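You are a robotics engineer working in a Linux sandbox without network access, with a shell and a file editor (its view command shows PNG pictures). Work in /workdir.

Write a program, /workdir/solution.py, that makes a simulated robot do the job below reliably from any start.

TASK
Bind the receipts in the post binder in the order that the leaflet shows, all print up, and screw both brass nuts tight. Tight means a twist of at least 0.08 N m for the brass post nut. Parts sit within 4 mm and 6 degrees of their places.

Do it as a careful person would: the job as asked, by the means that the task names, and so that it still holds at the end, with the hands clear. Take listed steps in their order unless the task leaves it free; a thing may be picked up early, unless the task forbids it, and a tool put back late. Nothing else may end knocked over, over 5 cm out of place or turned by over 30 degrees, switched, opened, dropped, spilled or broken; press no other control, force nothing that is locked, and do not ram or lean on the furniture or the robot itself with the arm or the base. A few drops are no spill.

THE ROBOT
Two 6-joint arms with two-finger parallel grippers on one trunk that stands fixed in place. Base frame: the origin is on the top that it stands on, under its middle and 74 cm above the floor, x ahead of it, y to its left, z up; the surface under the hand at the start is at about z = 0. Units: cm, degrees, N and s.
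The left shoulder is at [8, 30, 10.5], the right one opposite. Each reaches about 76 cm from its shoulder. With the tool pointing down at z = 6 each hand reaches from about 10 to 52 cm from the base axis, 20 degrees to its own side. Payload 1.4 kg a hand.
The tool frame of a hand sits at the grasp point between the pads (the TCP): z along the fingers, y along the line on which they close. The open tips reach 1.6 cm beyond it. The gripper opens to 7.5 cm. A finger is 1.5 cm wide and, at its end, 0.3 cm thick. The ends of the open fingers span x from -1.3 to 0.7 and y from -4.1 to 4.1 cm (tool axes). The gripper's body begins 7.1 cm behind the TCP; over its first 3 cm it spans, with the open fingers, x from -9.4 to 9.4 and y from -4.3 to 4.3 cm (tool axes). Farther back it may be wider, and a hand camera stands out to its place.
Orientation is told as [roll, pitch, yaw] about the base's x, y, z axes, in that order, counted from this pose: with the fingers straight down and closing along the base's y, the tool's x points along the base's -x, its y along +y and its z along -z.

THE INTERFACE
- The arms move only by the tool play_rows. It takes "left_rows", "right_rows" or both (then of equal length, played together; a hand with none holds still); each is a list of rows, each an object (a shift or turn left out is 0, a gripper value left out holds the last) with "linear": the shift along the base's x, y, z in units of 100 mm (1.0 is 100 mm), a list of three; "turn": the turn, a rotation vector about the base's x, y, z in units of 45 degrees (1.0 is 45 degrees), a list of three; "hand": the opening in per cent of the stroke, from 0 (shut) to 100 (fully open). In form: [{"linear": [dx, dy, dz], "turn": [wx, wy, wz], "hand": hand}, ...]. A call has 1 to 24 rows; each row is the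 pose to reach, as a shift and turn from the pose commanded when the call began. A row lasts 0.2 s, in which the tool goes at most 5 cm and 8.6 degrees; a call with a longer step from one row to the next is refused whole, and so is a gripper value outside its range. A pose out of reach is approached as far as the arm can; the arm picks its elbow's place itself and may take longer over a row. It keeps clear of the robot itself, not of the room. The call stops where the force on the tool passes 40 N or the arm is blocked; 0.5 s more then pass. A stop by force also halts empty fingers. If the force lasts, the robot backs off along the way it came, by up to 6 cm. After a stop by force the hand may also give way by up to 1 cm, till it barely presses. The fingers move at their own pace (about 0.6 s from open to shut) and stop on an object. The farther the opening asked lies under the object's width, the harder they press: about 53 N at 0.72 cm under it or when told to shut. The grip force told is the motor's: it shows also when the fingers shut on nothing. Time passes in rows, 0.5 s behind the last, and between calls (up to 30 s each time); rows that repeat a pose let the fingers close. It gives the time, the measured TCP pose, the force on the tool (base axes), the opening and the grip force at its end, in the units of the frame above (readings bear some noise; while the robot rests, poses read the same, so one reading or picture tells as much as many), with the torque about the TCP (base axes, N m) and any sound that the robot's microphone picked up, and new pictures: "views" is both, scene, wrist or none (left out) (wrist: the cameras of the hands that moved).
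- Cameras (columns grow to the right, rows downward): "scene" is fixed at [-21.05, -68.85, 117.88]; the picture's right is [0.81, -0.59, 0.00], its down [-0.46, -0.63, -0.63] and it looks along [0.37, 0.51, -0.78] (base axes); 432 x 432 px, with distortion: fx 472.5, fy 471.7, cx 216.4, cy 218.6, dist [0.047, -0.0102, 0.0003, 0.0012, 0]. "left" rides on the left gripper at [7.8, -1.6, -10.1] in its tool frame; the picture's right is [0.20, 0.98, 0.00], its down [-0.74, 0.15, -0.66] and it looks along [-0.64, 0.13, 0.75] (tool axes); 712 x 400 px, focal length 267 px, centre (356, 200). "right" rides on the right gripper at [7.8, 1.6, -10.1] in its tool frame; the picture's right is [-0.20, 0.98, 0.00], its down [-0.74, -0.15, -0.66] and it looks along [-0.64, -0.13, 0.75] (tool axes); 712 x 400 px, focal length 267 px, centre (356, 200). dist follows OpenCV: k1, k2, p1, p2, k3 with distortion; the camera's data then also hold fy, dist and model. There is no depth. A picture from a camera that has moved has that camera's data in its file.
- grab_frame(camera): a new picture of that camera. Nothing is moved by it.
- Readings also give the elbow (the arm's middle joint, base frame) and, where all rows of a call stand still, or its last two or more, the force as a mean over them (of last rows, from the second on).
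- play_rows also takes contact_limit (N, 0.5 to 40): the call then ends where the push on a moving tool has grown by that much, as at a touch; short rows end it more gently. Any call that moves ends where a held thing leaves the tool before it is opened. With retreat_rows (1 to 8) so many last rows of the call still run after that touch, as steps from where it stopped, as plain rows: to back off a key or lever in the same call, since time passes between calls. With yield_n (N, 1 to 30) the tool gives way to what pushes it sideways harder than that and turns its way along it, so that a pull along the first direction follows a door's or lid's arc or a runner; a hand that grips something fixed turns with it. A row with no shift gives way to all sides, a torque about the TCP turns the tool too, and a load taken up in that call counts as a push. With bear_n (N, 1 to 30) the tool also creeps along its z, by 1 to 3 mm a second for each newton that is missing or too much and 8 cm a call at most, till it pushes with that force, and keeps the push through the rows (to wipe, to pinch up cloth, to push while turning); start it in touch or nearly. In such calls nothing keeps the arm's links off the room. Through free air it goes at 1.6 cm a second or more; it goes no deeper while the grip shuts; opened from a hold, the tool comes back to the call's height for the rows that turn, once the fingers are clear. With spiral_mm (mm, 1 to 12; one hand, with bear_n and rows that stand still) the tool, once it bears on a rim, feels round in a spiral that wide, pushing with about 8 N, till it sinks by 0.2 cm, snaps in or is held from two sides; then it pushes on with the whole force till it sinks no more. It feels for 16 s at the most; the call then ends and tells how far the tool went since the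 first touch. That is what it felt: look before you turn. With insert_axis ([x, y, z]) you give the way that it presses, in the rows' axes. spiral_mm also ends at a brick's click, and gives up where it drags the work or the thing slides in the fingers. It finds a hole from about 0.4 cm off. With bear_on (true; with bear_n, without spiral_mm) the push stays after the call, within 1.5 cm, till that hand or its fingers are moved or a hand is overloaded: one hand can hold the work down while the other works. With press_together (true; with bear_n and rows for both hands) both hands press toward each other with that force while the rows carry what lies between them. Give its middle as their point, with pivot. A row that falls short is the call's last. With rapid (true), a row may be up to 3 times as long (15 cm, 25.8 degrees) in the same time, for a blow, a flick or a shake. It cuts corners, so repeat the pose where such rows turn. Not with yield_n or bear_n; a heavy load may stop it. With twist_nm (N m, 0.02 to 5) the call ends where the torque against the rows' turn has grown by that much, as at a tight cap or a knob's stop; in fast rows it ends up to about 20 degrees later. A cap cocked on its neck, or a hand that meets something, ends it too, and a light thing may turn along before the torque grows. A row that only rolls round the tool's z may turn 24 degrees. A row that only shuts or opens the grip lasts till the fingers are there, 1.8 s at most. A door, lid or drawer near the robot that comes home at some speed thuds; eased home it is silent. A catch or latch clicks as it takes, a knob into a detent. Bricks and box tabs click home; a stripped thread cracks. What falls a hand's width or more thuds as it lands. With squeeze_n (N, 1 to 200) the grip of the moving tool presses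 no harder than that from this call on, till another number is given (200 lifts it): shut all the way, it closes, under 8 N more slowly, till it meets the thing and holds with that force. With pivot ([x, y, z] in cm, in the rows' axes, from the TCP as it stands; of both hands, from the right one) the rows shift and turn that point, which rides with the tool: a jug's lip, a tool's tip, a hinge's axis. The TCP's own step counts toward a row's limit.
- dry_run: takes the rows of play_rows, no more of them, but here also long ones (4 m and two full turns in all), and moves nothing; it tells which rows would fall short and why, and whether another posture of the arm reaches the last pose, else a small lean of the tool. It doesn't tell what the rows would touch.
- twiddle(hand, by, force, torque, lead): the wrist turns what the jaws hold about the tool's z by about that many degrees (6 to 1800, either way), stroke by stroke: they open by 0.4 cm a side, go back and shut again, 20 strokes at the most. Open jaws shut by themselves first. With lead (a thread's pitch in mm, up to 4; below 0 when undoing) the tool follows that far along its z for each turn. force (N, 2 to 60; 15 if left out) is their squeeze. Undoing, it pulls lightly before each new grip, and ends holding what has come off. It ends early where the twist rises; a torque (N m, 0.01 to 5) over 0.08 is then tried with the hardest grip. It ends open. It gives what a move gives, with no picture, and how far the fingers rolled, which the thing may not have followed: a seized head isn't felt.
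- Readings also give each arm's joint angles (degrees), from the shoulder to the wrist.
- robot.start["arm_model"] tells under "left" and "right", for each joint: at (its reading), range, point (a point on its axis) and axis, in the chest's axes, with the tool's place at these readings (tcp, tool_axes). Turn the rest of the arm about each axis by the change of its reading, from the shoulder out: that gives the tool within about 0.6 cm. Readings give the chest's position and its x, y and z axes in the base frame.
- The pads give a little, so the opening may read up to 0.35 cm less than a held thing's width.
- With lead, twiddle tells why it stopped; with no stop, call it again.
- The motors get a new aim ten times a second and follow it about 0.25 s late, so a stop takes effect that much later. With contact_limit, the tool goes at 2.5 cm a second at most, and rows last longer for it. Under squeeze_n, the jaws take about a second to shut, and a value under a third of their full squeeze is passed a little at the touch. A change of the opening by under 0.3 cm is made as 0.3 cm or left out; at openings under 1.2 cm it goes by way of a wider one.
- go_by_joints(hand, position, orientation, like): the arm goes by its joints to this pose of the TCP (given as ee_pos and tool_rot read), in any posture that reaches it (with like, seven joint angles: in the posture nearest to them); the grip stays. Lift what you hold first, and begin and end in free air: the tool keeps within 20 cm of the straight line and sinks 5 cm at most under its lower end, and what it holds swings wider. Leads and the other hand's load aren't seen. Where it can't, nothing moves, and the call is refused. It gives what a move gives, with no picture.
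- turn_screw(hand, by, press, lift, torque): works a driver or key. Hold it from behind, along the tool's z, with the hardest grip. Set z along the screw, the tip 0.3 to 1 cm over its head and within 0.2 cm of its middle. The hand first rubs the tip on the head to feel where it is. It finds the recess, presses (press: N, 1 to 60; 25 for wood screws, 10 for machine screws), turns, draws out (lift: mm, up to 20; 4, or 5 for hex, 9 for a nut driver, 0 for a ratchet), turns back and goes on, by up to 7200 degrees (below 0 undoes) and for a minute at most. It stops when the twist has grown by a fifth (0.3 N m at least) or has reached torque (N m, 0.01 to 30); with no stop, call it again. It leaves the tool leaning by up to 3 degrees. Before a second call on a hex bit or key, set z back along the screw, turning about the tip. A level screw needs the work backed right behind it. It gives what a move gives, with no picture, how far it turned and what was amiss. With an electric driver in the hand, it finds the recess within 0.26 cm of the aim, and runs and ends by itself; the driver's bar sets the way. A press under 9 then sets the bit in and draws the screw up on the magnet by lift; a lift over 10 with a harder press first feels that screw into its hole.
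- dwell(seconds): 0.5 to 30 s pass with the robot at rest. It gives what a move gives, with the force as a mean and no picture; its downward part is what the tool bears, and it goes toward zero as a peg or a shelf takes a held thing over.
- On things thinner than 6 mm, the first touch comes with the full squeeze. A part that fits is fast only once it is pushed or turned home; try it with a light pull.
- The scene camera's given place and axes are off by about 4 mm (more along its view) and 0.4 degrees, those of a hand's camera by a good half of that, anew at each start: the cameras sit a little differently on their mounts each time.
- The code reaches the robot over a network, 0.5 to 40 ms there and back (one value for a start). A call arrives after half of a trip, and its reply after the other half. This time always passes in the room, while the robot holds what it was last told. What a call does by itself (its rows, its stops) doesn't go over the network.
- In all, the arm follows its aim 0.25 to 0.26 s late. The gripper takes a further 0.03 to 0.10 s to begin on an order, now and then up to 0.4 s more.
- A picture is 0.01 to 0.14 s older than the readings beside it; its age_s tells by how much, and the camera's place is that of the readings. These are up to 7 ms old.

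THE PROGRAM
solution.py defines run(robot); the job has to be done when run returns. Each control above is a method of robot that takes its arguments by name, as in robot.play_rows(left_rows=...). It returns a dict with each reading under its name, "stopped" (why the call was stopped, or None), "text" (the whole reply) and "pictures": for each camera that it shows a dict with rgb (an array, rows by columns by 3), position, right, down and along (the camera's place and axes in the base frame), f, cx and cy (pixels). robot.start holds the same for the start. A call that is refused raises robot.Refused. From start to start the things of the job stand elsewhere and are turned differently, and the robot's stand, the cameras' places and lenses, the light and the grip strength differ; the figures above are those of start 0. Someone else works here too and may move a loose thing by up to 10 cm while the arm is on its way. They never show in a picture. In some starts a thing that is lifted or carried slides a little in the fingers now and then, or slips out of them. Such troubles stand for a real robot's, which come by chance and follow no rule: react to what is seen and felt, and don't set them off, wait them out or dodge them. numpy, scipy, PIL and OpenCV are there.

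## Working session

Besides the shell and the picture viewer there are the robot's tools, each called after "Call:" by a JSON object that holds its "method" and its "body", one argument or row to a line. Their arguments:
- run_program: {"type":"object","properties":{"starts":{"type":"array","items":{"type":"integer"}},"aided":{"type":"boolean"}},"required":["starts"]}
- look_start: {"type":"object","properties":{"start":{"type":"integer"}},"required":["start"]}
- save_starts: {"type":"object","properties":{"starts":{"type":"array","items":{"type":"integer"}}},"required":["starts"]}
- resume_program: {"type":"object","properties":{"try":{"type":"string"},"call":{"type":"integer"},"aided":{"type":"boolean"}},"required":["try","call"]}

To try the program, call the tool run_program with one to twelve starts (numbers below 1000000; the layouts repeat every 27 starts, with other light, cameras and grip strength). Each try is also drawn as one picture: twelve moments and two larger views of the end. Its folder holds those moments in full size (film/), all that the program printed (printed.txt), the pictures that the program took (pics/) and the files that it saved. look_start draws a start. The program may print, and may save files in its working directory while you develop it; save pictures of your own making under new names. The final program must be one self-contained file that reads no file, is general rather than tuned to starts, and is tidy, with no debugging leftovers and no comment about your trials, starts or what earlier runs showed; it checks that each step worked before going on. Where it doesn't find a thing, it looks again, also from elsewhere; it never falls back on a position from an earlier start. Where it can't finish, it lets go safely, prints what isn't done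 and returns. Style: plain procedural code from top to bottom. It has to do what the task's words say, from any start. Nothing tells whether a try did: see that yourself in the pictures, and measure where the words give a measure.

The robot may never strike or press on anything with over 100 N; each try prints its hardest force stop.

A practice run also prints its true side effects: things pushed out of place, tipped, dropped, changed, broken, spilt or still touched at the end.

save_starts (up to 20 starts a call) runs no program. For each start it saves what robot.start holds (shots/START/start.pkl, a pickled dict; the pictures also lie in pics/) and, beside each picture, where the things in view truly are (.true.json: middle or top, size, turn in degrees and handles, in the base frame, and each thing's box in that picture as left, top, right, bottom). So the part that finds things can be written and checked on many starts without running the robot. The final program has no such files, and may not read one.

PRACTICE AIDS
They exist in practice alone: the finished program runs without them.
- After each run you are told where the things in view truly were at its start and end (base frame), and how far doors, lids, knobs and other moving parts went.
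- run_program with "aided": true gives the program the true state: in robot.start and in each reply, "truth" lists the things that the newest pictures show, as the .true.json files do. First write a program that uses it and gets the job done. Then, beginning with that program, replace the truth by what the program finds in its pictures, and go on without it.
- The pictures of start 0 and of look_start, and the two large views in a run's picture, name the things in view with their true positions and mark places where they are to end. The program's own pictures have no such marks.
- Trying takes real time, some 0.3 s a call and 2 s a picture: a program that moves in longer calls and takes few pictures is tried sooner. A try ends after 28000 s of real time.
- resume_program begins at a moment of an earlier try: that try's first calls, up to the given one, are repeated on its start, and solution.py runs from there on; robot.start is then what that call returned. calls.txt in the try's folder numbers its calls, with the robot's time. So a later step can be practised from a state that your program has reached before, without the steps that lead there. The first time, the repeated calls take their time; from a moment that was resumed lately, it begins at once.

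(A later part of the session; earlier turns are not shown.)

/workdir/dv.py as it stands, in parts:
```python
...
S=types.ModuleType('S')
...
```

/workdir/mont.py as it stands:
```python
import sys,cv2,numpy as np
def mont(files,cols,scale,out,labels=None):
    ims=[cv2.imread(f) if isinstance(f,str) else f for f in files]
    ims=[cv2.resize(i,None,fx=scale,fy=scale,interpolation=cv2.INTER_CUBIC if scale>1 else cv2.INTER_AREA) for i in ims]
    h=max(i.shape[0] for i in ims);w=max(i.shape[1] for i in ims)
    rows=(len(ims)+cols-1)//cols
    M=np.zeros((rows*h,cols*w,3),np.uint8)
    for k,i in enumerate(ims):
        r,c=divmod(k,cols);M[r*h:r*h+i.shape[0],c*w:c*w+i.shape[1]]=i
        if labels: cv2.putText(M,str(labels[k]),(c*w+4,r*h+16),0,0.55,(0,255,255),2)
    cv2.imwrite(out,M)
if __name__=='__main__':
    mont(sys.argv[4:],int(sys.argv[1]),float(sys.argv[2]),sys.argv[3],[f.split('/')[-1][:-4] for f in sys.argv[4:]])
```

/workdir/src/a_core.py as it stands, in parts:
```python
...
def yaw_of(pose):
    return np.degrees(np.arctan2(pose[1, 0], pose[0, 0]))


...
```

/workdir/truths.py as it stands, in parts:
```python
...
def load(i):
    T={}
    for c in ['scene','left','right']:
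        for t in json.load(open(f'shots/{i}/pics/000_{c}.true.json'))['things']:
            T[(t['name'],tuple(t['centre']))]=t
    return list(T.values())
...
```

```bash
cd /workdir; cat src/e_task.py
```

```text
# ---------------------------------------------------------------- picking up and laying down

def over(hand, tool, height):
    """The pose so far above this one, leaning if it has to."""
    pose = leaned(hand, shift(z=height) @ tool)
    if pose is None:
        raise Trouble("a pose is out of reach")
    return pose


def ahead_of(hand, pose):
    """The pose a little higher from which the approach to this one begins."""
    return forward(hand, reach(hand, pose) - RUN_UP * [0, 1, 0.5, 0, 0, 0] + arms[hand]["offset"])


def locate(hand, name):
    """Looks at a thing from well above, and notes its pose."""
    seen = find_again(look_at(hand, things[name][:3, 3]), name, 14)
    if seen is None:
        lose(name, things[name])
        raise Trouble("it is not where it was")
    things[name] = seen


def close_in(hand, name, grip):
    """Goes over a thing and looks until its pose is known from near by.  Gives the tool's pose on it."""
    moved = np.inf
    for _ in range(5):
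        cost, pose = easiest(hand, name, things[name], grip, least=1)
        if cost == np.inf:
            raise Trouble("another grip is needed")
        if moved < 1.3:
            return pose @ grip
        above = over(hand, pose @ grip, 4.5)
        travel(hand, ahead_of(hand, above), opening_for(name))
        approach(hand, reach(hand, above), learn=0.7)
        seen = find_again(look(hand), name, 8)
        note("close", name, seen, things[name])
        if seen is None:
            locate(hand, name)
            travel(hand, ahead_of(hand, above), opening_for(name))
        else:
            things[name] = seen
        moved = np.linalg.norm((things[name] - pose)[:3, 3])
    raise Trouble("its place is not clear")


def has_hold(hand, name):
    """Whether the fingers press, and are as far apart as they are on this thing."""
    width = shape_of(name)["size"][1]
    return width - 0.5 < arms[hand]["width"] < width * 1.15 + 0.1 and arms[hand]["squeeze"] > 5


def pick(hand, name, grip):
    """Takes a thing with this grip and lifts it a little."""
    arm = arms[hand]
    room["trying"] = (name, hand, grip)
    tool = close_in(hand, name, grip)
    pose = tool @ inverse(grip)
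    held_off = max(shape_of(name)["depth"] - pose[2, 3], 0)  # by the table, at a thin thing that lies on it
    bias = arm["bias"]
    for _ in range(3):
        approach(hand, reach(hand, tool), learn=0 if held_off else 0.4)
        too_high = (tool_pose(hand) - tool)[2, 3] - held_off
        if -0.19 - held_off < too_high < 0.1:
            break
    if too_high > 0.4:
        note("gripped", name, tool, hand)
        arm["bias"] = bias
        raise Trouble("the fingers do not get down beside it")
    set_fingers(hand, 0)
    note("gripped", name, tool, hand)
    if not has_hold(hand, name):
        raise Trouble("the fingers missed it")
    arm["holds"], arm["grasped"], arm["took at"] = name, inverse(tool_pose(hand)) @ pose, tool_pose(hand)
    room["moved"].add(name)
    lose(name, pose)
    slide(hand, over(hand, tool, 4.5))
    see_held(hand)


def see_held(hand):
    """Measures how the held thing sits in the fingers, where it may have slid.  Gives the view, or None if that does not tell."""
    arm = arms[hand]
    name = arm["holds"]
    if not has_hold(hand, name):
        raise Trouble("it slipped out of the fingers")
    view, expected, fits = look(hand), tool_pose(hand) @ arm["grasped"], []
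    spread = [0.3, 0.3, 0.3, 2, 2, 0.1] if name in NUTS else [1, 0.3, 0.35, 2, 4, 3]
    for slid in (0, -0.3, 0.3) if name in NUTS else (0, -0.9, 0.9, -1.8, 1.8):
        fits.append(fit(view, shape_of(name), expected @ shift(x=slid), spread))
        if fits[-1]["agree"] > 0.9:
            break
    found = max(fits, key=lambda one: one["agree"])
    if name == "strip":
        holes = find_rounds(view, found["pose"], shape_of(name)["holes"], [(0, 0.33)], 2.0)
        found = fit(view, shape_of(name), expected, spread, (4,), holes) if len(holes) == 2 else found
    note("held", name, found, expected)
    if found["agree"] < 0.6:
        return None
    arm["grasped"] = inverse(tool_pose(hand)) @ found["pose"]
    return view


def fingertip_depth(hand):
    """How far the fingertips reach below the bottom of what they hold, if they do."""
    arm = arms[hand]
    tips = carry(inverse(arm["grasped"]), [(-0.95, 0, FINGER_END), (0.55, 0, FINGER_END)])
    return max(-tips[:, 2].min() - shape_of(arm["holds"])["size"][2], 0)


def lay_down(hand, tool):
    """Takes the tool to a pose at which what it holds lies on the table or on a rest, and lets go."""
    arm = arms[hand]
    name, above = arm["holds"], over(hand, tool, 4.5)
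    travel(hand, above)
    if not has_hold(hand, name):
        raise Trouble("it slipped out of the fingers")
    approach(hand, reach(hand, tool), learn=0)
    set_fingers(hand, opening_for(name))
    pose = tool @ arm["grasped"]
    arm["holds"], things[name] = None, levelled(pose, min(lying_heights(kind_of(name)), key=lambda top: abs(top + 0.3 - pose[2, 3])))
    slide(hand, above)


def relay(name, hand, grip, spot):
    """Moves a thing to a spot from which it is easier to take, if a look at that spot shows it to be bare."""
    view, points = look_at(hand, spot[:3, 3]), carry(spot, footprint(name))
    take_stock(view)
    for other in [other for other in things if other != "board" and gap_to(points, things[other], other) < 4]:
        seen = find_again(view, other, 3)
        things[other] = things[other] if seen is None else seen
    clutter = clutter_at(view, name, spot)
    note("relay", name, hand, grip, spot, len(clutter))
    if len(clutter) > 8:
        room["clutter"] += list(clutter[::8])
        return
    pick(hand, name, grip)
    room["clutter"].append(spot[:3, 3])
    lay_down(hand, shift(z=fingertip_depth(hand)) @ spot @ inverse(arms[hand]["grasped"]))
    room["clutter"].clear()


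def draw_in(name):
    """Draws a thing that lies too far off for any grip nearer, with the shut fingers behind it."""
    hand = nearest_hand(things[name][:3, 3])
    locate(hand, name)
    pose, (length, width, _) = things[name], shape_of(name)["size"]
    away = np.sign(pose[:2, 1] @ (pose[:2, 3] - shoulder_of(hand)))
    way, hooks = shift(*pose[:3, 1] * away * -10), []
    for along, lean in itertools.product(np.linspace(-0.38, 0.38, 5) * length, range(0, 44, 2)):
        behind = carry(pose, [along, away * (width / 2 + 2.4), 0])
        hook = facing(hand, *bearing_of(hand, behind), 0.75 * np.sin(np.radians(lean)), lean) @ shift(-FINGER_MIDDLE, 0, -FINGER_END)
        body = carry(hook, np.vstack([FINGERS * [1, 0.2, 1], PALM]))
        if leeway(joints_for(hand, shift(z=2) @ hook)) > 1 and is_clear(body, floor=-3):
            hooks.append((lean + 2 * abs(along) + 10 * max(4 - leaflet_gap(body), 0), hook))
    if not hooks:
        raise Trouble("it is out of reach")
    hook = min(hooks, key=lambda choice: choice[0])[1]
    note("draw in", name, hook, way)
    travel(hand, over(hand, hook, 4), opening=0)
    lose(name, way @ pose)
    slide(hand, shift(z=-0.2) @ hook, step=0.8)
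    slide(hand, way @ shift(z=-0.2) @ hook, step=0.7)
    slide(hand, shift(*pose[:3, 1] * away * 2) @ way @ shift(z=4) @ hook)


# ---------------------------------------------------------------- the binder

HOVER = 0.6  # the gap between a thing and the studs before it is dipped onto them
STUD_MIDDLES = POSTS + [0, 0, POST_TOP - BOARD_TOP - 0.4]
STUD_RINGS = [(-0.45, 0.25), (0.3, 0.25), (0.4, 0.17)]  # a stud's radius at heights above its middle
CAPTURE = 0.055  # about how far off a hole may be and still go down its post
DRIFT = 0.07  # how far a dip takes the tool towards the shoulder


def behind(view, shape, pose):
    """The view without the part that a thing at this pose hides."""
    length, width, height = shape["size"]
    corners = [(x * (length / 2 + 0.3), y * (width / 2 + 0.3), z) for x in (-1, 1) for y in (-1, 1) for z in (0.2, -height)]
    border = cv2.convexHull(np.int32(np.clip(pixels(view, carry(pose, corners)), -999, 1999)))
    return dict(view, clear=cv2.fillConvexPoly(view["clear"].copy(), border, 0))


def see_top(view, guess, names):
    """The binder's pose and the studs that show, if the picture shows the topmost sheet of these things on the posts; else None."""
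    sheets = [name for name in names if kind_of(name) not in METAL_KINDS]
    top = sheets[-1] if sheets else "board"
    shape, height = shape_of(top), sum(shape_of(name)["size"][2] for name in sheets)
    expected, spread = levelled(guess, BOARD_TOP + height), [1, 1, 0.6, 2, 2, 5]
    for rough in [expected] + candidates(view, shape, expected[2, 3], expected[:3, 3], 13, 2):
        if abs(wrap(yaw_of(rough) - yaw_of(guess))) > 90:
            rough = turned_round(shape, rough)
        open_view = behind(view, SHAPES["strip"], rough @ shift(0, 1.7, 0.5)) if "strip" in names else view
        found = fit_closely(open_view, shape, rough, spread, (0, -0.35, 0.35))
        bare = [middle for middle, nut in zip(STUD_MIDDLES, NUTS) if nut not in names]
        studs = find_rounds(view, found["pose"] @ shift(z=-height), bare, STUD_RINGS, 0.7)
        if top == "board":
            found = fit(view, shape, rough, spread, anchors=studs)
        note("top", top, found, expected)
        if not shows_colour(open_view, shape, found["pose"]):
            continue
        if found["agree"] < 0.7 or found["seen"] < 0.3 or "bundle" in top and name_for(view, "bundle", found) not in (top, None):
            continue
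        if learn_offsets(view, found, BOARD_TOP + height):
            return levelled(found["pose"], found["pose"][2, 3] - height), studs
    return None, []


def see_binder(view, guess, names):
    """The binder's exact pose, if the picture shows it with these things on the posts; else None."""
    binder, studs = see_top(view, guess, names)
    if binder is None or not studs and NUTS[1] not in names:
        return None
    if studs:
        middles, seen = map(np.array, zip(*studs))
        step = solve(lambda trial: 2 * (pixels(view, carry(binder @ nudge(trial), middles)) - seen).ravel(), np.zeros(6),
                     [0.2, 0.2, 0.1, 0.01, 0.01, 1.0 if len(studs) == 2 else 0.2], scale=5)[0]
        note("studs", "", (seen - pixels(view, carry(binder, middles))).ravel(), step[[0, 1, 2, 5]])
        binder = binder @ nudge(step)
    if "strip" in names:
        expected = binder @ shift(0, 1.7, sum(shape_of(name)["size"][2] for name in STACK))
        found = fit(view, dict(SHAPES["strip"], holes=[]), expected, [0.1, 0.1, 0.1, 1, 1, 1], (3,))
        note("top", "strip", found, expected)
        if found["agree"] < 0.4 or names[-1] in NUTS and see_nut(view, binder, names[-1]) is None:
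            return None
    return binder


def see_nut(view, binder, name):
    """The pose of a nut on its post, or None if the picture shows none there."""
    post = binder @ shift(*POSTS[NUTS.index(name)])
    heights = np.linspace(stack_height() + 1.3, seat_of(name)[2, 3] + 0.4, 4)
    fits = [fit(view, SHAPES["nut"], post @ shift(z=z), [0.15, 0.15, 0.3, 1, 1, 0.1], (4,)) for z in heights]
    found = max(fits, key=lambda one: one["agree"])
    note("top", name, found, post)
    return found["pose"] if found["agree"] > 0.6 else None


def keep_station(hand, binder):
    """Notes the binder's pose together with the arm's corrections, which hold best round there."""
    arm = arms[hand]
    arm["binder"] = things["board"] = binder
    arm["station"] = {key: arm[key] for key in ("offset", "doubt", "seen_at", "bias")}


def find_binder(hand, names):
    """The binder's rough pose, sought from well above and from several sides; None unless it bears just these things."""
    for aside in (0, -8, 8):
        view = look_at(hand, things["board"][:3, 3] + [0, aside, 0], BOARD_TOP + stack_height())
        arms[hand]["doubt"] = arms[hand]["doubt"] + np.eye(6) * 0.3 ** 2
        binder = see_top(view, things["board"], names)[0]
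        if binder is not None:
            return binder
    return None


def measure_binder(hand, tool, opening, names):
    """Measures the binder with the empty hand at this pose in the binder's frame.  False unless it bears just these things."""
    arm = arms[hand]
    make_way_for(hand)
    arm.update(arm.get("station", {}))
    binder = arm["binder"] if "binder" in arm and apart(arm["binder"], things["board"]) < 3.5 else None
    for _ in range(4):
        binder = find_binder(hand, names) if binder is None else binder
        if binder is None:
            return False
        pose = over(hand, binder @ tool, 0)
        travel(hand, ahead_of(hand, pose), opening)
        approach(hand, reach(hand, pose))
        seen = see_binder(look(hand), binder, names)
        if seen is not None:
            keep_station(hand, seen)
            if np.linalg.norm((seen - binder)[:3, 3]) < 1.0:
                return True
        binder = seen
    return False


def sunk_below(hand, pose):
    """How far below this pose the held thing is."""
    return (pose - tool_pose(hand) @ arms[hand]["grasped"])[2, 3]


def press_past_shoulders(hand, touching):
    """Presses a thing that is on the studs harder and harder, until it slips over the shoulders of the posts."""
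    name, first = arms[hand]["holds"], sunk_below(hand, touching)
    for depth in (1.2, 2.5):
        dip(hand, depth)
        note("press", name, depth, sunk_below(hand, touching))
        if sunk_below(hand, touching) - first > min(0.8, rise_to_tips(name) - 1.0):
            return True
    return name == "strip"


def is_threaded(hand, touching):
    """Whether the studs show above the held thing's holes.  A nut has to have stopped at the thread."""
    arm = arms[hand]
    view = see_held(hand)
    if arm["holds"] in NUTS:
        return sunk_below(hand, touching) < 0.8
    studs = carry(tool_pose(hand) @ arm["grasped"], shape_of(arm["holds"])["holes"])
    studs[:, 2] = carry(arm["binder"], STUD_MIDDLES)[:, 2]
    return view is not None and len(find_rounds(view, np.eye(4), studs, STUD_RINGS, 0.7, least=0.35)) > 0


def thread(hand, seat):
    """Gets the held thing's holes over the studs, trying about until it sinks."""
    arm = arms[hand]
    name = arm["holds"]
    arm.update(arm["station"])
    touching = arm["binder"] @ seat @ shift(z=rise_to_tips(name))
    holes = np.zeros((1, 3)) if name in NUTS else shape_of(name)["holes"]
    travel(hand, over(hand, touching @ inverse(arm["grasped"]), HOVER + 1.7))
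    # The belief tells for each of the errors how likely it is that the thing has to be aimed that far off.
    steps = np.arange(-0.45, 0.46, 0.03)
    errors = np.array([(x, y) for x in steps for y in steps])
    expected = arm.setdefault("aim off", DRIFT * turn(z=bearing_of(hand, touching[:3, 3])[0])[:2, 0])

    def nearness(offset, spread):
        return np.exp(-((errors - offset) ** 2).sum(axis=1) / (2 * spread ** 2))

    belief = nearness(expected, 0.06) + 0.03 * nearness(expected, 0.18)
    for _ in range(7):
        if see_held(hand) is None:
            raise Trouble("it is not to be seen in the fingers")
        chances = np.array([belief @ nearness(error, CAPTURE) for error in errors])
        q = reach(hand, shift(*errors[chances.argmax()]) @ touching @ inverse(arm["grasped"]))
        for _ in range(4):
            approach(hand, q - shoulder_turn(hand, q, HOVER), learn=0.4)
            gap = (tool_pose(hand) @ arm["grasped"] - touching)[2, 3]
            landing = forward(hand, arm["q"] + arm["offset"] + shoulder_turn(hand, arm["q"], gap)) @ arm["grasped"]
            offset = (carry(landing, holes) - carry(touching, holes))[:, :2].mean(axis=0)
            if gap > 0.2 and belief @ nearness(offset, CAPTURE) > 0.55 * chances.max():
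                break
        dip(hand, gap + 1.0)
        on_studs = sunk_below(hand, touching) > (0.3 if name in NUTS else 0.5)
        note("dip", name, offset, expected, gap, sunk_below(hand, touching), hand)
        if on_studs and (name in NUTS or press_past_shoulders(hand, touching)):
            if not is_threaded(hand, touching):
                raise Trouble("it went down beside the posts")
            arm["aim off"] = 0.65 * expected + 0.35 * offset
            return
        belief = belief * (1 - 0.75 * nearness(offset, CAPTURE)) * (1 if on_studs else 1 - 0.8 * nearness(offset, 0.12))
        dip(hand, -sunk_below(hand, touching) - HOVER - 0.8)
    raise Trouble("the holes do not find the studs")


def lower(hand, seat):
    """Carries the held thing down the posts, lets go and rises again."""
    arm = arms[hand]
    name, depth = arm["holds"], fingertip_depth(hand)
    tool = arm["binder"] @ seat @ shift(z=depth + 0.2 if depth > 0 else -0.1) @ inverse(arm["grasped"])
    depth_of_posts = -carry(inverse(tool) @ arm["binder"], POSTS + [0, 0, POST_TOP - BOARD_TOP])[:, 2].min()
    if name not in NUTS:
        slide(hand, shift(z=max(depth_of_posts - 6.5, 0)) @ tool, step=0.8)
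    note("lowered", name, tool)
    set_fingers(hand, opening_for(name))
    arm["holds"] = None
    lose(name, arm["binder"])
    slide(hand, over(hand, tool, rise_to_tips(name) + HOVER + 0.8))


def press_down(hand, name):
    """Pushes a thing that may have stuck on the posts down to its seat, with the shut fingers between them."""
    grip = grip_on(name, 90, 0) @ shift(z=-shape_of(name)["depth"])
    poses = arms[hand]["binder"] @ shift(0, 1.7, seat_of(name)[2, 3]) @ np.array([turn(), turn(z=180)])
    tool = max(poses @ grip, key=lambda pose: leeway(joints_for(hand, pose)))
    above = over(hand, tool, rise_to_tips(name) + 1.5)
    travel(hand, above, opening=0)
    slide(hand, over(hand, tool, 0), step=0.6)
    dip(hand, 2.5)
    slide(hand, above)


def viewpoint_for(name, grip, seat):
    return seat @ shift(z=rise_to_tips(name) + HOVER + 0.8) @ grip


def is_seated(name, hand, grip, seat):
    """Whether a thing that was let go at the binder is in its place there.  If it is not, it is pushed down once."""
    if measure_binder(hand, viewpoint_for(name, grip, seat), opening_for(name), bound + [name]):
        return True
    if name in NUTS or room.pop("let go", None) != name:
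        return False
    press_down(hand, name)
    return is_seated(name, hand, grip, seat)


def bind(name):
    """Takes a thing one step towards its place on the posts."""
    grips = grips_for_binder(name)
    if not grips:
        raise Trouble("the binder is out of reach")
    if name not in things and name in room["moved"] and np.linalg.norm(likely_place(name) - things["board"][:2, 3]) < 7:
        room["trying"] = (name, *grips[0][1:3])
        if is_seated(name, *grips[0][1:]):
            bound.append(name)
            return
    survey([name])
    if name not in things:
        raise Trouble("it is not to be found")
    cost, hand, grip, seat = plan_binding(name, grips)
    plan = plan_relay(name, grips) if cost > grips[0][0] + RELAY + 9 else (np.inf,)
    if plan[0] < cost:
        relay(name, *plan[1:])
    elif cost == np.inf:
        draw_in(name)
    else:
        note("plan", name, hand, grip, seat)
        room["trying"] = (name, hand, grip)
        if not measure_binder(hand, viewpoint_for(name, grip, seat), opening_for(name), bound):
            raise Trouble("the binder is not to be seen")
        pick(hand, name, grip)
        thread(hand, seat)
        lower(hand, seat)
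        room["let go"] = name
        binder = see_binder(look(hand), arms[hand]["binder"], bound + [name])
        if binder is not None:
            keep_station(hand, binder)
            bound.append(name)


# ---------------------------------------------------------------- the nuts

PITCH = 0.08
# The squeeze in N and the twist in N m with which a nut is run down, and with which it is tightened.
# The second twist is about twice what counts as tight, and less than it takes to turn the binder.
RUNNING, TIGHTENING = (20, 0.08), (27, 0.15)


def plan_strokes(name):
    """The hand and the grip that turn a nut furthest at a stroke, and the nut's yaws through that stroke."""
    yaws, plans = np.arange(360, -360, -6), []
    for hand, lean in itertools.product(SIDE, (0, 16, 32)):
        centre, grip = (arms[hand].get("binder", things["board"]) @ seat_of(name))[:3, 3], grip_on(name, 0, lean)
        costs = strain(hand, name, np.array([lying(*centre, yaw) for yaw in yaws]), grip, lifts=(-0.5, 2), at_binder=True, least=4)
        for run in np.split(np.arange(len(yaws)), np.flatnonzero(np.isinf(costs))):
            if len(run) > 5:
                plans.append((costs[run[1:]].mean() - len(run) + lean + setbacks(name, hand, grip) / 3, hand, grip, yaws[run[1:]]))
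    if not plans:
        raise Trouble("it is out of reach")
    return min(plans, key=lambda plan: plan[0])[1:]


def centre_on_nut(hand, grip, centre, yaw):
    """Brings the open fingers round a nut on its post, by looking at it.  Gives the middle of its top."""
    approach(hand, reach(hand, lying(*centre, yaw) @ grip), learn=0.4)
    found = fit(look(hand), SHAPES["nut"], shift(*centre), [0.4, 0.4, 0.3, 1, 1, 0.1], (8, 5))
    note("top", "first nut", found, shift(*centre))
    if found["agree"] < 0.5:
        raise Trouble("it is not to be seen on its post")
    tool = lying(*found["pose"][:3, 3], yaw) @ grip
    for _ in range(3):
        if np.abs(tool_pose(hand) - tool)[:3, 3].max() > 0.2:
            approach(hand, reach(hand, tool), learn=0.4)
    return found["pose"][:3, 3]


def tighten(name):
    """Screws a nut down stroke by stroke, until it has twice stood firm against a slow and short last stroke."""
    hand, grip, yaws = plan_strokes(name)
    arm, room["trying"] = arms[hand], (name, hand, grip)
    seat = seat_of(name) @ turn(z=np.median(yaws) - yaw_of(things["board"]))
    if not measure_binder(hand, viewpoint_for(name, grip, seat), opening_for(name), bound):
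        if measure_binder(hand, viewpoint_for(name, grip, seat), opening_for(name), bound[:-1]):
            bound.pop()
        raise Trouble("it is not to be seen on its post")
    centre = (arm["binder"] @ seat_of(name))[:3, 3]
    travel(hand, lying(*centre, yaws[0]) @ shift(z=2) @ grip, 5.0)
    stops = 0
    for _ in range(3600 // (6 * len(yaws)) + 5):
        squeeze, twist = TIGHTENING if stops else RUNNING
        centre = centre_on_nut(hand, grip, centre, yaws[0])
        set_fingers(hand, 0, squeeze)
        if not has_hold(hand, name):
            raise Trouble("the fingers missed it")
        turned = -np.arange(2, 22, 2) if stops else yaws[1:] - yaws[0]
        stroke = [reach(hand, lying(*centre, yaws[0] + angle) @ shift(z=PITCH * angle / 360) @ grip) for angle in turned]
        follow(hand, stroke, twist_nm=twist)
        stops = stops + 1 if "torque" in arm["stopped by"] else 0
        note("stroke", name, hand, stops, centre, stroke)
        set_fingers(hand, 5.0)
        if stops == 3:
            tight.append(name)
            return slide(hand, over(hand, tool_pose(hand), 3.5))
        reached = np.abs(np.array(stroke) - arm["q"]).sum(axis=1).argmin()
        follow(hand, [reach(hand, lying(*centre, yaws[0] + angle) @ shift(z=0.3) @ grip) for angle in turned[reached::-1]])
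    raise Trouble("it does not get tight")


# ---------------------------------------------------------------- the job

def recover():
    """After trouble: lifts the hands clear, and puts what a hand still holds back where it took it."""
    room["failed"].append(room.pop("trying", (None,) * 3))
    for hand, arm in arms.items():
        name = arm["holds"]
        if name is not None and not has_hold(hand, name):
            lose(name, tool_pose(hand))
            arm["holds"] = name = None
        if name is None and arm["width"] > 0.5:
            set_fingers(hand, min(arm["width"] + 1.7, 7.5))
        at_posts = not is_clear(carry(tool_pose(hand), BODY) - [0, 0, 1], floor=-3)
        slide(hand, over(hand, tool_pose(hand), max((12 if at_posts else 7) - tool_pose(hand)[2, 3], 0)))
        if name is not None:
            lay_down(hand, shift(z=0.1) @ arm["took at"])


def prepare(robot):
    start_arms(robot)
    room.update({"moved": set(), "rests": {}, "clutter": [], "lost at": {}, "hints": [], "failed": []})
    for hand in SIDE:
        learn_mount(hand, robot.start["pictures"][hand])
        take_stock(make_view(hand, robot.start["pictures"][hand]))


def stand_ready():
    for hand in SIDE:
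        slide(hand, leaned(hand, shift(z=3) @ tool_pose(hand)))
        travel(hand, forward(hand, raised(hand, arms[hand]["q"], CRUISE + 1, 19) + arms[hand]["offset"]))


def attempt(step, *arguments):
    """Takes a step.  If it goes wrong, says so and brings the hands back into order."""
    try:
        step(*arguments)
        room.pop("trying", None)
    except (Trouble, room["robot"].Refused) as trouble:
        print(*arguments, "-", trouble)
        note("TROUBLE", *arguments[:1] or [""], str(trouble))
        for _ in range(3):
            try:
                return recover()
            except (Trouble, room["robot"].Refused) as further:
                print("while clearing up -", further)
                note("TROUBLE", "recover", str(further))


def withdraw():
    """Takes both hands well clear of the binder."""
    for hand in SIDE:
        make_way_for(other_than(hand))


def run(robot):
    prepare(robot)
    attempt(stand_ready)
    for _ in range(3):
        attempt(survey, ["board"])
    if "board" in things:
        attempt(survey, missing(), 16)
        for name in STACK + NUTS:
            for _ in range(12):
                if name not in (tight if name in NUTS else bound):
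                    note("checkpoint", name)
                    attempt(tighten if name in bound else bind, name)
            if name not in bound:
                break
    attempt(withdraw)
    undone = [name + " is not on the posts" for name in STACK + NUTS if name not in bound]
    undone += [name + " is not tight" for name in NUTS if name in bound and name not in tight]
    print("Not done: " + "; ".join(undone) if undone else "The receipts are bound and both nuts are tight.")
```

```bash
cd /workdir; cat dev.py r1.py mk nt sum.py; ls
```

```text
# ---- DEV
import pickle, time, traceback, json
FIRST = {}
np.set_printoptions(precision=2, suppress=True, linewidth=200)
TRUTH = {}
LOG = []
T0 = time.time()
LIMIT = 3600
class Enough(Exception): pass
class Spy:
    def __init__(s, r):
        s.r = r; s.Refused = r.Refused; s.start = r.start; s.n = 0; s.note(r.start); s.last = r.start
    def note(s, reply):
        for t in reply.get('truth') or []:
            if 'nut' not in t['name']: TRUTH[t['name']] = t
        for t in reply.get('truth') or []:
            key = (t['name'], len([k for k in FIRST if k[0] == t['name'] and np.linalg.norm(np.subtract(FIRST[k]['centre'], t['centre'])) > 1]) if 'nut' in t['name'] else 0)
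            if key not in FIRST and not room.get('moved'): FIRST[key] = t; json.dump(list(FIRST.values()), open('layout.json', 'w'))
        if reply.get('truth'):
            TRUTH['nuts'] = [t for t in reply['truth'] if 'nut' in t['name']]
    def __getattr__(s, name):
        def call(**k):
            if time.time() - T0 > LIMIT: raise Enough()
            reply = getattr(s.r, name)(**k); s.n += 1; s.note(reply)
            if name not in ('grab_frame', 'dry_run'): s.last = reply
            extra = [l for l in reply['text'].split('\n') if not l.startswith(('left_', 'right_', 'chest', 'time_s', 'stops so far')) and 'joints allow' not in l]
            if name not in ('grab_frame', 'dry_run') and (extra or reply['stopped']) and 'torque grew' not in reply['text']: say('   !!', name, reply['stopped'], extra)
            return reply
        return call
OUT = open('notes.txt', 'w')
def say(*a):
    R = room.get('robot'); print('[%d %.0fs]' % (R.n, R.last['time_s']) if R else '', *a, file=OUT, flush=True)
_look = look
def look(hand):
    import sys
    v = _look(hand); a = arms[hand]
    LOG.append(dict(n=room['robot'].n, hand=hand, q=v['q'], offset=a['offset'].copy(), doubt=a['doubt'].copy(), width=a['width'], tag=sys._getframe(1).f_code.co_name, truth=dict(TRUTH),
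                    things=dict(things), bound=list(bound), holds=a['holds'], grasped=a.get('grasped'), binder=a.get('binder'), mount=a['mount']))
    if len(LOG) % 10 == 0: pickle.dump(LOG, open('log.pkl', 'wb'))
    return v
def tname(name):
    return {'board': 'binder back board', 'cover': 'binder front cover', 'strip': 'steel clamp strip'}.get(name, name.replace(' card', ' tab card').replace(' bundle', ' banded receipt bundle'))
def show(name):
    if 'nut' in name: return ' '.join(f"N{t['centre']} y{t['yaw']} t{t['tilt']} z{t['foot_top_z']}" for t in TRUTH.get('nuts', []))
    t = TRUTH.get(tname(name)); return f"T{t['centre'][:2]} y{t['yaw']} t{t['tilt']} z{t['foot_top_z']}" if t else ''
def pp(p): return f"{p[:3,3]} {turn_of(p @ DOWN if p[2,2] < 0 else p)}"
def force(hand):
    r = room['robot'].last; return f"F {r[hand+'_ft_force']} T {r[hand+'_torque']} w {r[hand+'_gripper_width']} g {r[hand+'_grasp_force']}"
def note(tag, name, *a):
    if tag in ('top', 'held'):
        e = inverse(a[1]) @ a[0]['pose']; say(tag, name, 'ag %.2f seen %.2f' % (a[0]['agree'], a[0]['seen']), 'd', pp(e), show(name), show('board') if tag == 'top' and name != 'board' else '')
    elif tag in ('plan', 'relay'):
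        g = a[1]; say('==', tag, name, a[0], 'flip' if g[0, 0] > 0 else 'straight', 'lean %.0f' % np.degrees(np.arcsin(g[0, 2] * -np.sign(g[0, 0]))), 'along %.0f' % g[0, 3], pp(a[2]), 'from', pp(things[name]), *a[3:])
    elif tag == 'dip':
        say(tag, a[0], 'exp', a[1], 'gap %.2f sunk %.2f' % a[2:4], force(a[4]) if name in NUTS + ['strip'] else '')
    elif tag == 'checkpoint': checkpoint()
    elif tag == 'stroke':
        h = a[0]; q = arms[h]['q']; say(tag, a[1], 'z %.2f' % a[2][2], 'at', np.abs(np.array(a[3]) - q).sum(axis=1).argmin() + 1, 'of', len(a[3]), force(h), show('board'))
    elif tag == 'close':
        say(tag, name, None if a[0] is None else pp(inverse(a[1]) @ a[0]), show(name))
    elif tag == 'gripped':
        say(tag, (tool_pose(a[1]) - a[0])[:3, 3], force(a[1]))
    elif tag == 'lowered':
        h = [h for h in arms if arms[h]['holds']][0]; say(tag, (tool_pose(h) - a[0])[:3, 3], force(h))
    else: say(tag, name, *[pp(x) if getattr(x, 'shape', 0) == (4, 4) else np.round(x, 2) if not isinstance(x, str) else x for x in a])
def checkpoint():
    pickle.dump((arms, things, bound, tight, {k: v for k, v in room.items() if k != 'robot'}), open('state_%d.pkl' % room['robot'].n, 'wb'))
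def restore(robot, run, n):
    start_arms(Spy(robot)); room['robot'].n = n
    a, t, b, ti, r = pickle.load(open(f'/workdir/runs/{run}/state_{n}.pkl', 'rb')); arms.update(a); things.update(t); bound[:] = b; tight[:] = ti; room.update(r)
_run = run
def run(robot):
    t0 = time.time()
    try: _run(Spy(robot))
    except Exception: say(traceback.format_exc()); raise
    finally:
        pickle.dump(LOG, open('log.pkl', 'wb')); say('end %.0f s' % (time.time() - t0), 'cpu %.0f' % time.process_time(), len(bound), len(tight))
#!/bin/bash
cd /workdir; cat src/[a-e]_*.py dev.py "$@" > solution.py; python3 -m py_compile solution.py
#!/bin/bash
# nt RUN lo hi [maxlines]: notes between calls
grep -v "None \['stops so far" /workdir/runs/$1*/notes.txt | awk -v lo=$2 -v hi=$3 '{n=substr($1,2)+0; if(n>=lo&&n<=hi) print}' | sed 's/ [0-9]*s\]/]/; s/  */ /g' | cut -c1-${5:-170} | head -${4:-40}
import sys,glob,re
for d in sorted(glob.glob(f'/workdir/runs/{sys.argv[1]}*')):
    L=open(d+'/notes.txt').read().split('\n');out=[];dips=0
    for l in L:
        if ' dip ' in l: dips+=1
        if '== plan' in l or ' end ' in l:
            if dips: out.append(f'd{dips}')
            dips=0
        n=re.match(r'\[(\d+)',l);n=n and n.group(1);t=l.split('] ',1)[-1]
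        if 'TROUBLE' in l: out.append(f'\n  {n} {t[8:]};')
        elif '!!' in l and "None ['stops so far" not in l: out.append(f'\n  {n} {t.strip()[:130]};')
        elif '== ' in l: w=t.split();out.append(w[1][0]+':'+w[2][:2]+(w[3][0] if w[3] in('card','bundle') else ''))
        elif t.startswith(('surveyed','end','board','draw')): out.append(t[:90] if not t.startswith('draw') else 'DRAW')
    print(d.split('/')[-1],' '.join(out)[:1100])
__pycache__
colours.pkl
dev.py
dv.py
e1.py
e2.py
e3.py
e4.py
e5.py
e6.py
e7.py
ed.py
lay.py
layouts
mk
mont.py
nt
off1.py
off2.py
off3.py
pics
pics.py
r1.py
runs
s1.py
s2.py
s3.py
s3p.py
s4.py
s5.py
shots
solution.py
src
src_v1
start0
studs.pkl
sum.py
t1.py
t10.py
t11.py
t12.py
t13.py
t14.py
t15.py
t16.py
t17.py
t18.py
t19.py
t2.py
t20.py
t21.py
t22.py
t23.py
t24.py
t25.py
t26.py
t27.py
t28.py
t29.py
t3.py
t30.py
t31.py
t32.py
t33.py
t34.py
t35.py
t36.py
t37.py
t38.py
t39.py
t4.py
t40.py
t41.py
t42.py
t43.py
t44.py
t45.py
t5.py
t6.py
t7.py
t8.py
t9.py
truths.py
v
why.py
x1.py
xlib.py
xv.py
```

```bash
cd /workdir; ./nt 031_start65 0 200 40; echo; ./nt 031_start68 0 200 30; echo; ./nt 031_start56 0 120 40; cat t42.py; cat t43.py | head -40
```

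```text
[0] mount left [ 0.12 -0.2 -0.05 0.11 0.04 0. ] 0.99
[0] mount right [-0.23 -0.1 0.14 -0.05 -0.34 -0.29] 0.96
[24] TROUBLE green card the binder is out of reach
[27] TROUBLE green card the binder is out of reach
[30] TROUBLE green card the binder is out of reach
[33] TROUBLE green card the binder is out of reach
[36] TROUBLE green card the binder is out of reach
[39] TROUBLE green card the binder is out of reach
[42] TROUBLE green card the binder is out of reach
[45] TROUBLE green card the binder is out of reach
[48] TROUBLE green card the binder is out of reach
[51] TROUBLE green card the binder is out of reach
[54] TROUBLE green card the binder is out of reach
[57] TROUBLE green card the binder is out of reach
[61] end 99 s cpu 13 0 0

[0] mount left [-0.1 0.05 0.37 -0.16 -0.1 -0.04] 0.99
[0] mount right [-0.12 0.05 0.21 -0.07 -0.13 -0.08] 0.94
[42] TROUBLE green card the binder is out of reach
[44] TROUBLE green card the binder is out of reach
[46] TROUBLE green card the binder is out of reach
[48] TROUBLE green card the binder is out of reach
[50] TROUBLE green card the binder is out of reach
[52] TROUBLE green card the binder is out of reach
[54] TROUBLE green card the binder is out of reach
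[56] TROUBLE green card the binder is out of reach
[58] TROUBLE green card the binder is out of reach
[60] TROUBLE green card the binder is out of reach
[62] TROUBLE green card the binder is out of reach
[64] TROUBLE green card the binder is out of reach
[68] end 128 s cpu 13 0 0

[0] mount left [ 0.04 -0.01 0.15 -0.09 0.08 0.1 ] 0.95
[0] mount right [-0.13 0.07 -0.18 -0.05 -0.14 -0.06] 0.99
[55] == relay green card left straight lean -10 along 3 [34. 29.06 0.2 ] [0. 0. 0.] from [16.46 22.05 1.5 ] [ 0. 0. 29.1] 8
[58] close green card [ 0.7 -1.25 1.77] [ 0. 0. -0.29] T[20.1, 23.1] y29.0 t0 z[1.3, 1.5]
[61] close green card [-0.22 0.11 0.03] [ 0. 0. -0.11] T[20.1, 23.1] y29.0 t0 z[1.3, 1.5]
[63] gripped [-0.09 0.08 -0.06] F [2.1, 0.7, 4.8] T [-0.08, -0.05, -0.09] w 5.46 g 58.6
[65] held green card ag 0.88 seen 0.64 d [ 0.55 0.1 -0.03] [-1.76 5.89 0.28] T[20.5, 23.0] y29.0 t1 z[5.8, 6.3] 
[69] == plan green card left straight lean 8 along -0 [ 0. -0. 0.2] [0. 0. 0.] from [34. 29.06 0.2 ] [0. 0. 0.]
[71] stud [2.75 4.25] 0.46
[71] stud [ 0. -0.25] 0.06
[71] top board ag 0.63 seen 0.84 d [ 0.06 -0.14 -0. ] [ 0.55 1.4 -2.6 ] T[32.5, -12.6] y-90.0 t0 z[0.0, 8.3] 
[71] stud [-2.25 -0.25] 0.14
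[71] stud [ 0. -0.25] 0.03
[71] top board ag 0.96 seen 0.76 d [-0.87 3.29 -1.64] [-3.81 3.59 -3.32] T[32.5, -12.6] y-90.0 t0 z[0.0, 8.3] 
[74] stud [-0.5 -0.5] 0.18
[74] stud [ 0.25 -0.25] 0.03
[74] top board ag 0.90 seen 0.79 d [ 0.28 -0.68 0.94] [-1.85 0.32 0.1 ] T[32.5, -12.6] y-90.0 t0 z[0.0, 8.3] 
[76] stud [-0.5 -0.5] 0.16
[76] stud [ 0.5 -0.25] 0.01
[76] top board ag 0.38 seen 0.73 d [-0.61 -0.07 0.37] [-0.28 -0.55 -3.38] T[32.5, -12.6] y-90.0 t0 z[0.0, 8.3] 
[76] stud [-0.25 -0.25] 0.09
[76] stud [0. 0.5] 0.03
[76] top board ag 0.95 seen 0.81 d [ 0.4 5.94 -0.14] [-0.1 1.61 -3.16] T[32.5, -12.6] y-90.0 t0 z[0.0, 8.3] 
[79] stud [-1. -0.5] 0.08
[79] stud [0.25 0. ] 0.02
[79] top board ag 0.90 seen 0.75 d [-0.4 -0.94 0.35] [-0.34 0.29 0.09] T[32.5, -12.6] y-90.0 t0 z[0.0, 8.3] 
[81] stud [-0.25 -0.5 ] 0.15
[81] stud [0.25 0. ] 0.01
[81] top board ag 0.39 seen 0.79 d [-0.18 0.11 0.31] [-0.04 -0.74 -3.18] T[32.5, -12.6] y-90.0 t0 z[0.0, 8.3] 
[81] stud [-1. -0.25] 0.09
[81] stud [0. 0.5] 0.04
[81] top board ag 0.92 seen 0.86 d [ 0.73 6.14 -0.16] [ 0.03 0.94 -3.06] T[32.5, -12.6] y-90.0 t0 z[0.0, 8.3] 
[84] stud [ 0.75 -0.75] 0.08
[84] stud [-0.25 -0.25] 0.01
[84] top board ag 0.90 seen 0.75 d [-0.38 -1.03 0.23] [0.34 0.92 0.43] T[32.5, -12.6] y-90.0 t0 z[0.0, 8.3] 
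[86] stud [-0.5 0.25] 0.16
[86] stud [0.25 0.5 ] 0.0
[86] top board ag 0.42 seen 0.78 d [-0.05 0.14 0.47] [ 0.14 -0.73 -2.74] T[32.5, -12.6] y-90.0 t0 z[0.0, 8.3] 
[86] stud [-1.75 -0.5 ] 0.06
[86] stud [ 0. -0.25] 0.03
from dv import *
# raw crops: run:n ...
ims=[]
for arg in sys.argv[1:]:
    run,ns=arg.split(':');ns=[int(x) for x in ns.split(',')]
    for v in views_of(run,lambda e:e['n'] in ns):
        im=crop(v,150,0,560,330,1.25);cv2.putText(im,'%s %d %s'%(run[-3:],v['log']['n'],v['log']['tag']),(2,12),0,.5,(255,0,0));ims.append(im)
mont(ims,3,1,'v/a.png')
from dv import *
for run in sys.argv[1:]:
    d=glob.glob(f'/workdir/runs/{run}*')[0];L=pickle.load(open(d+'/log.pkl','rb'))
    first=[i for i,e in enumerate(L) if e['tag'] not in('look_at',)][0];e=L[first]
    print(run,'looks',first,'call',e['n'],'missing',[n for n in S.STACK+S.NUTS if n not in e['things']])
    T=json.load(open(d+'/layout.json'))
    from lay import nm
    for t in T:
        n=nm(t)
        if n in e['things'] and n!='board':
            err=(e['things'][n]@S.shift(x=.7*('card' in n)))[:2,3]-t['centre'][:2]
            if np.linalg.norm(err)>1.5: print('   ',n,err)
```

```bash
cd /workdir; ls runs/031_start65 runs/031_start65/pics | head -50; cat dv.py | head -60
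```

```text
runs/031_start65:
calls.txt
film
film.png
layout.json
log.pkl
notes.txt
pics
printed.txt
solution.py
state_24.pkl
state_27.pkl
state_30.pkl
state_33.pkl
state_36.pkl
state_39.pkl
state_42.pkl
state_45.pkl
state_48.pkl
state_51.pkl
state_54.pkl
state_57.pkl

runs/031_start65/pics:
000_left.json
000_left.png
000_right.json
000_right.png
000_scene.json
000_scene.png
008_left.json
008_left.png
010_left.json
010_left.png
013_left.json
013_left.png
016_left.json
016_left.png
018_left.json
018_left.png
021_left.json
021_left.png
024_left.json
024_left.png
026_left.json
026_left.png
029_left.json
029_left.png
031_left.json
031_left.png
import importlib.util,pickle,sys,glob,json,numpy as np,cv2,types,time,os
np.set_printoptions(precision=2,suppress=True,linewidth=200)
S=types.ModuleType('S')
exec(compile(''.join(open(f).read() for f in sorted(glob.glob('/workdir/src/[a-y]_*.py'))),'sol','exec'),S.__dict__)
S.note=lambda *a:None
from mont import mont
def dots(im,view,P,col=(255,255,0),sc=1,o=(0,0)):
    for u in S.pixels(view,P):
        if abs(u).max()<2000: cv2.circle(im,tuple(np.int32(((u-o+.5)*sc-.5)*8)),5,col,-1,cv2.LINE_AA,3)
def draw(im,view,shape,pose,col=(255,255,0),sc=1,o=(0,0)):
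    p,_=S.outline(shape,S.carry(S.inverse(pose),view['pose'][:3,3]),'both')
    if len(shape['holes']): p=np.vstack([p,S.hole_rims(shape)[0]])
    dots(im,view,S.carry(pose,p),col,sc,o)
def bgr(view): return np.uint8(np.clip(view['rgb'][...,::-1],0,255)).copy()
def crop(v,x0,y0,x1,y1,sc): return cv2.resize(v['raw'][y0:y1,x0:x1,::-1],None,fx=sc,fy=sc,interpolation=cv2.INTER_CUBIC)
def views_of(run,want=lambda e:True):
    d=glob.glob(f'/workdir/runs/{run}*')[0]
    L=pickle.load(open(d+'/log.pkl','rb'))
    fs=sorted((f for f in glob.glob(d+'/pics/*.png') if not os.path.basename(f).startswith('000')),key=lambda f:int(os.path.basename(f).split('_')[0]))
    S.start_arms(types.SimpleNamespace(start=pickle.load(open('/workdir/shots/0/start.pkl','rb'))))
    for e,f in zip(L,fs[len(fs)-len(L):] if len(fs)>=len(L) and len(L)%10 else fs):
        if not want(e): continue
        a=S.arms[e['hand']];a.update({k:e[k] for k in('q','offset','doubt','width','holds','grasped')})
        a['mount']=e.get('mount',a['mount']);S.things.clear();S.things.update(e['things']);S.bound[:]=e['bound']
        pic=json.load(open(f[:-4]+'.json'));pic['rgb']=cv2.imread(f)[...,::-1]
        v=S.make_view(e['hand'],pic);v['log']=e;v['raw']=pic['rgb'];v['file']=f
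        yield v
```

```bash
cd /workdir; cat > t46.py <<'E'
from dv import *
for run in sys.argv[1:]:
    d=glob.glob(f'/workdir/runs/{run}*')[0];L=pickle.load(open(d+'/log.pkl','rb'))
    prev=None
    for e in L:
        if 'board' in e['things']:
            b=e['things']['board'];t=e['truth'].get('binder back board');c=e['truth'].get('binder front cover')
            print(run,'board found at call',prev,b[:3,3],round(S.yaw_of(b)),'truth',t and t['centre'],'cover',c and (c['centre'],c['yaw']));break
        prev=e['n']
E
python3 t46.py 031_start65 031_start68 031_start56 031_start63 031_start60
```

```text
031_start65 board found at call None [68.46 30.18  0.7 ] -170 truth [32.5, 37.4, 4.1] cover ([48.5, 73.0, 1.6], -9.0)
031_start68 board found at call None [ 58.89 -36.15   0.7 ] 90 truth None cover ([46.5, 10.4, 1.6], 0.0)
031_start56 board found at call None [44.78 15.06  0.7 ] 1 truth None cover ([45.4, 19.2, 1.6], -1.0)
031_start63 board found at call 10 [31.64  7.27  0.7 ] -92 truth [32.5, 7.4, 4.1] cover ([46.5, 40.4, 1.6], 0.0)
031_start60 board found at call 11 [33.04 17.12  0.7 ] -92 truth [32.5, 17.4, 4.1] cover ([46.4, 51.8, 1.6], 0.0)
```

```bash
cd /workdir; cat > t47.py <<'E'
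from dv import *
ims=[]
for run in sys.argv[1:]:
    d=glob.glob(f'/workdir/runs/{run}*')[0]
    for h in ('left','right'):
        ims.append(cv2.imread(f'{d}/pics/000_{h}.png'))
mont(ims,2,1,'v/a.png')
E
python3 t47.py 031_start65 031_start68 031_start56; cat why.py; cat t28.py | head -40
```

```text
from dv import *
from lay import nm
# why.py RUN kind n n n : candidates and fit quality
run,kind=sys.argv[1:3];ns=[int(x) for x in sys.argv[3:]];ims=[]
for v in views_of(run,lambda e:e['n'] in ns):
    sh=S.SHAPES[kind];mid=v['pose'][:3,3]+22*v['pose'][:3,2];im=v['raw'][...,::-1].copy()
    for g in S.candidates(v,sh,S.lying_heights(kind)[0],mid,26,5):
        g=g[0] if isinstance(g,tuple) else g
        f=S.fit(v,sh,g,{"nut": [1, 1, 0.2, 1, 1, 0.1], "strip": [1, 1, 0.7, 1, 3, 5]}.get(kind,[1,1,1,4,4,5]));o=S.turned_round(sh,f['pose'])
        col=(S.shows_colour(v,sh,g),S.shows_colour(v,sh,f['pose'])) if sh['colour'] in S.HUES else ''
        print(v['log']['n'],g[:3,3],round(S.yaw_of(g)),'->',f['pose'][:3,3],S.turn_of(f['pose']),'ag %.2f seen %.2f marks %.2f %.2f'%(f['agree'],f['seen'],S.marks(v,kind,f['pose']),S.marks(v,kind,o)),col,S.spot(v,v['hue'],f['pose'],(0,-2,0),.3))
        draw(im,v,sh,f['pose'])
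    ims.append(im)
mont(ims,2,1,'v/a.png')
from lay import *
# t28.py name RUN...: survey views in which the thing should show
name=sys.argv[1];ims=[]
for run in sys.argv[2:]:
    d=glob.glob(f'runs/{run}*')[0];T=json.load(open(d+'/layout.json'));t=[t for t in T if nm(t)==name][0];k=0
    kind=S.kind_of(name);sh=S.SHAPES[kind];print(run,t['centre'],t['yaw'])
    for v in views_of(run,lambda e:e['tag'] in('survey','look_at') and not e['bound'] and not e['holds']):
        u=S.pixels(v,np.array([t['centre']]))[0]
        if not(60<u[0]<650 and 20<u[1]<330): continue
        im=v['raw'][...,::-1].copy();mid=v['pose'][:3,3]+22*v['pose'][:3,2];ok=False
        for g in S.candidates(v,sh,S.lying_heights(kind)[0],mid,26,5):
            if np.linalg.norm(g[:2,3]-t['centre'][:2])>5: continue
            f=S.fit(v,sh,g,{"nut": [1, 1, 0.2, 1, 1, 0.1], "strip": [1, 1, 0.7, 1, 3, 5]}.get(kind,[1,1,1,4,4,5]));o=S.turned_round(sh,f['pose']);r=S.recognise(v,kind,g);ok=r is not None
            print('  ',v['log']['n'],f['pose'][:3,3],S.turn_of(f['pose']),'ag %.2f seen %.2f marks %.2f %.2f'%(f['agree'],f['seen'],S.marks(v,kind,f['pose']),S.marks(v,kind,o)),ok,ok and S.name_for(v,kind,r) if kind=='bundle' else '')
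            draw(im,v,sh,f['pose'])
        cv2.putText(im,f'{run} {v["log"]["n"]}',(5,20),0,.6,(255,255,255),2);ims.append(im);k+=1
        if k>=2 or ok and kind!='bundle': break
mont(ims,2,1,'v/a.png')
```

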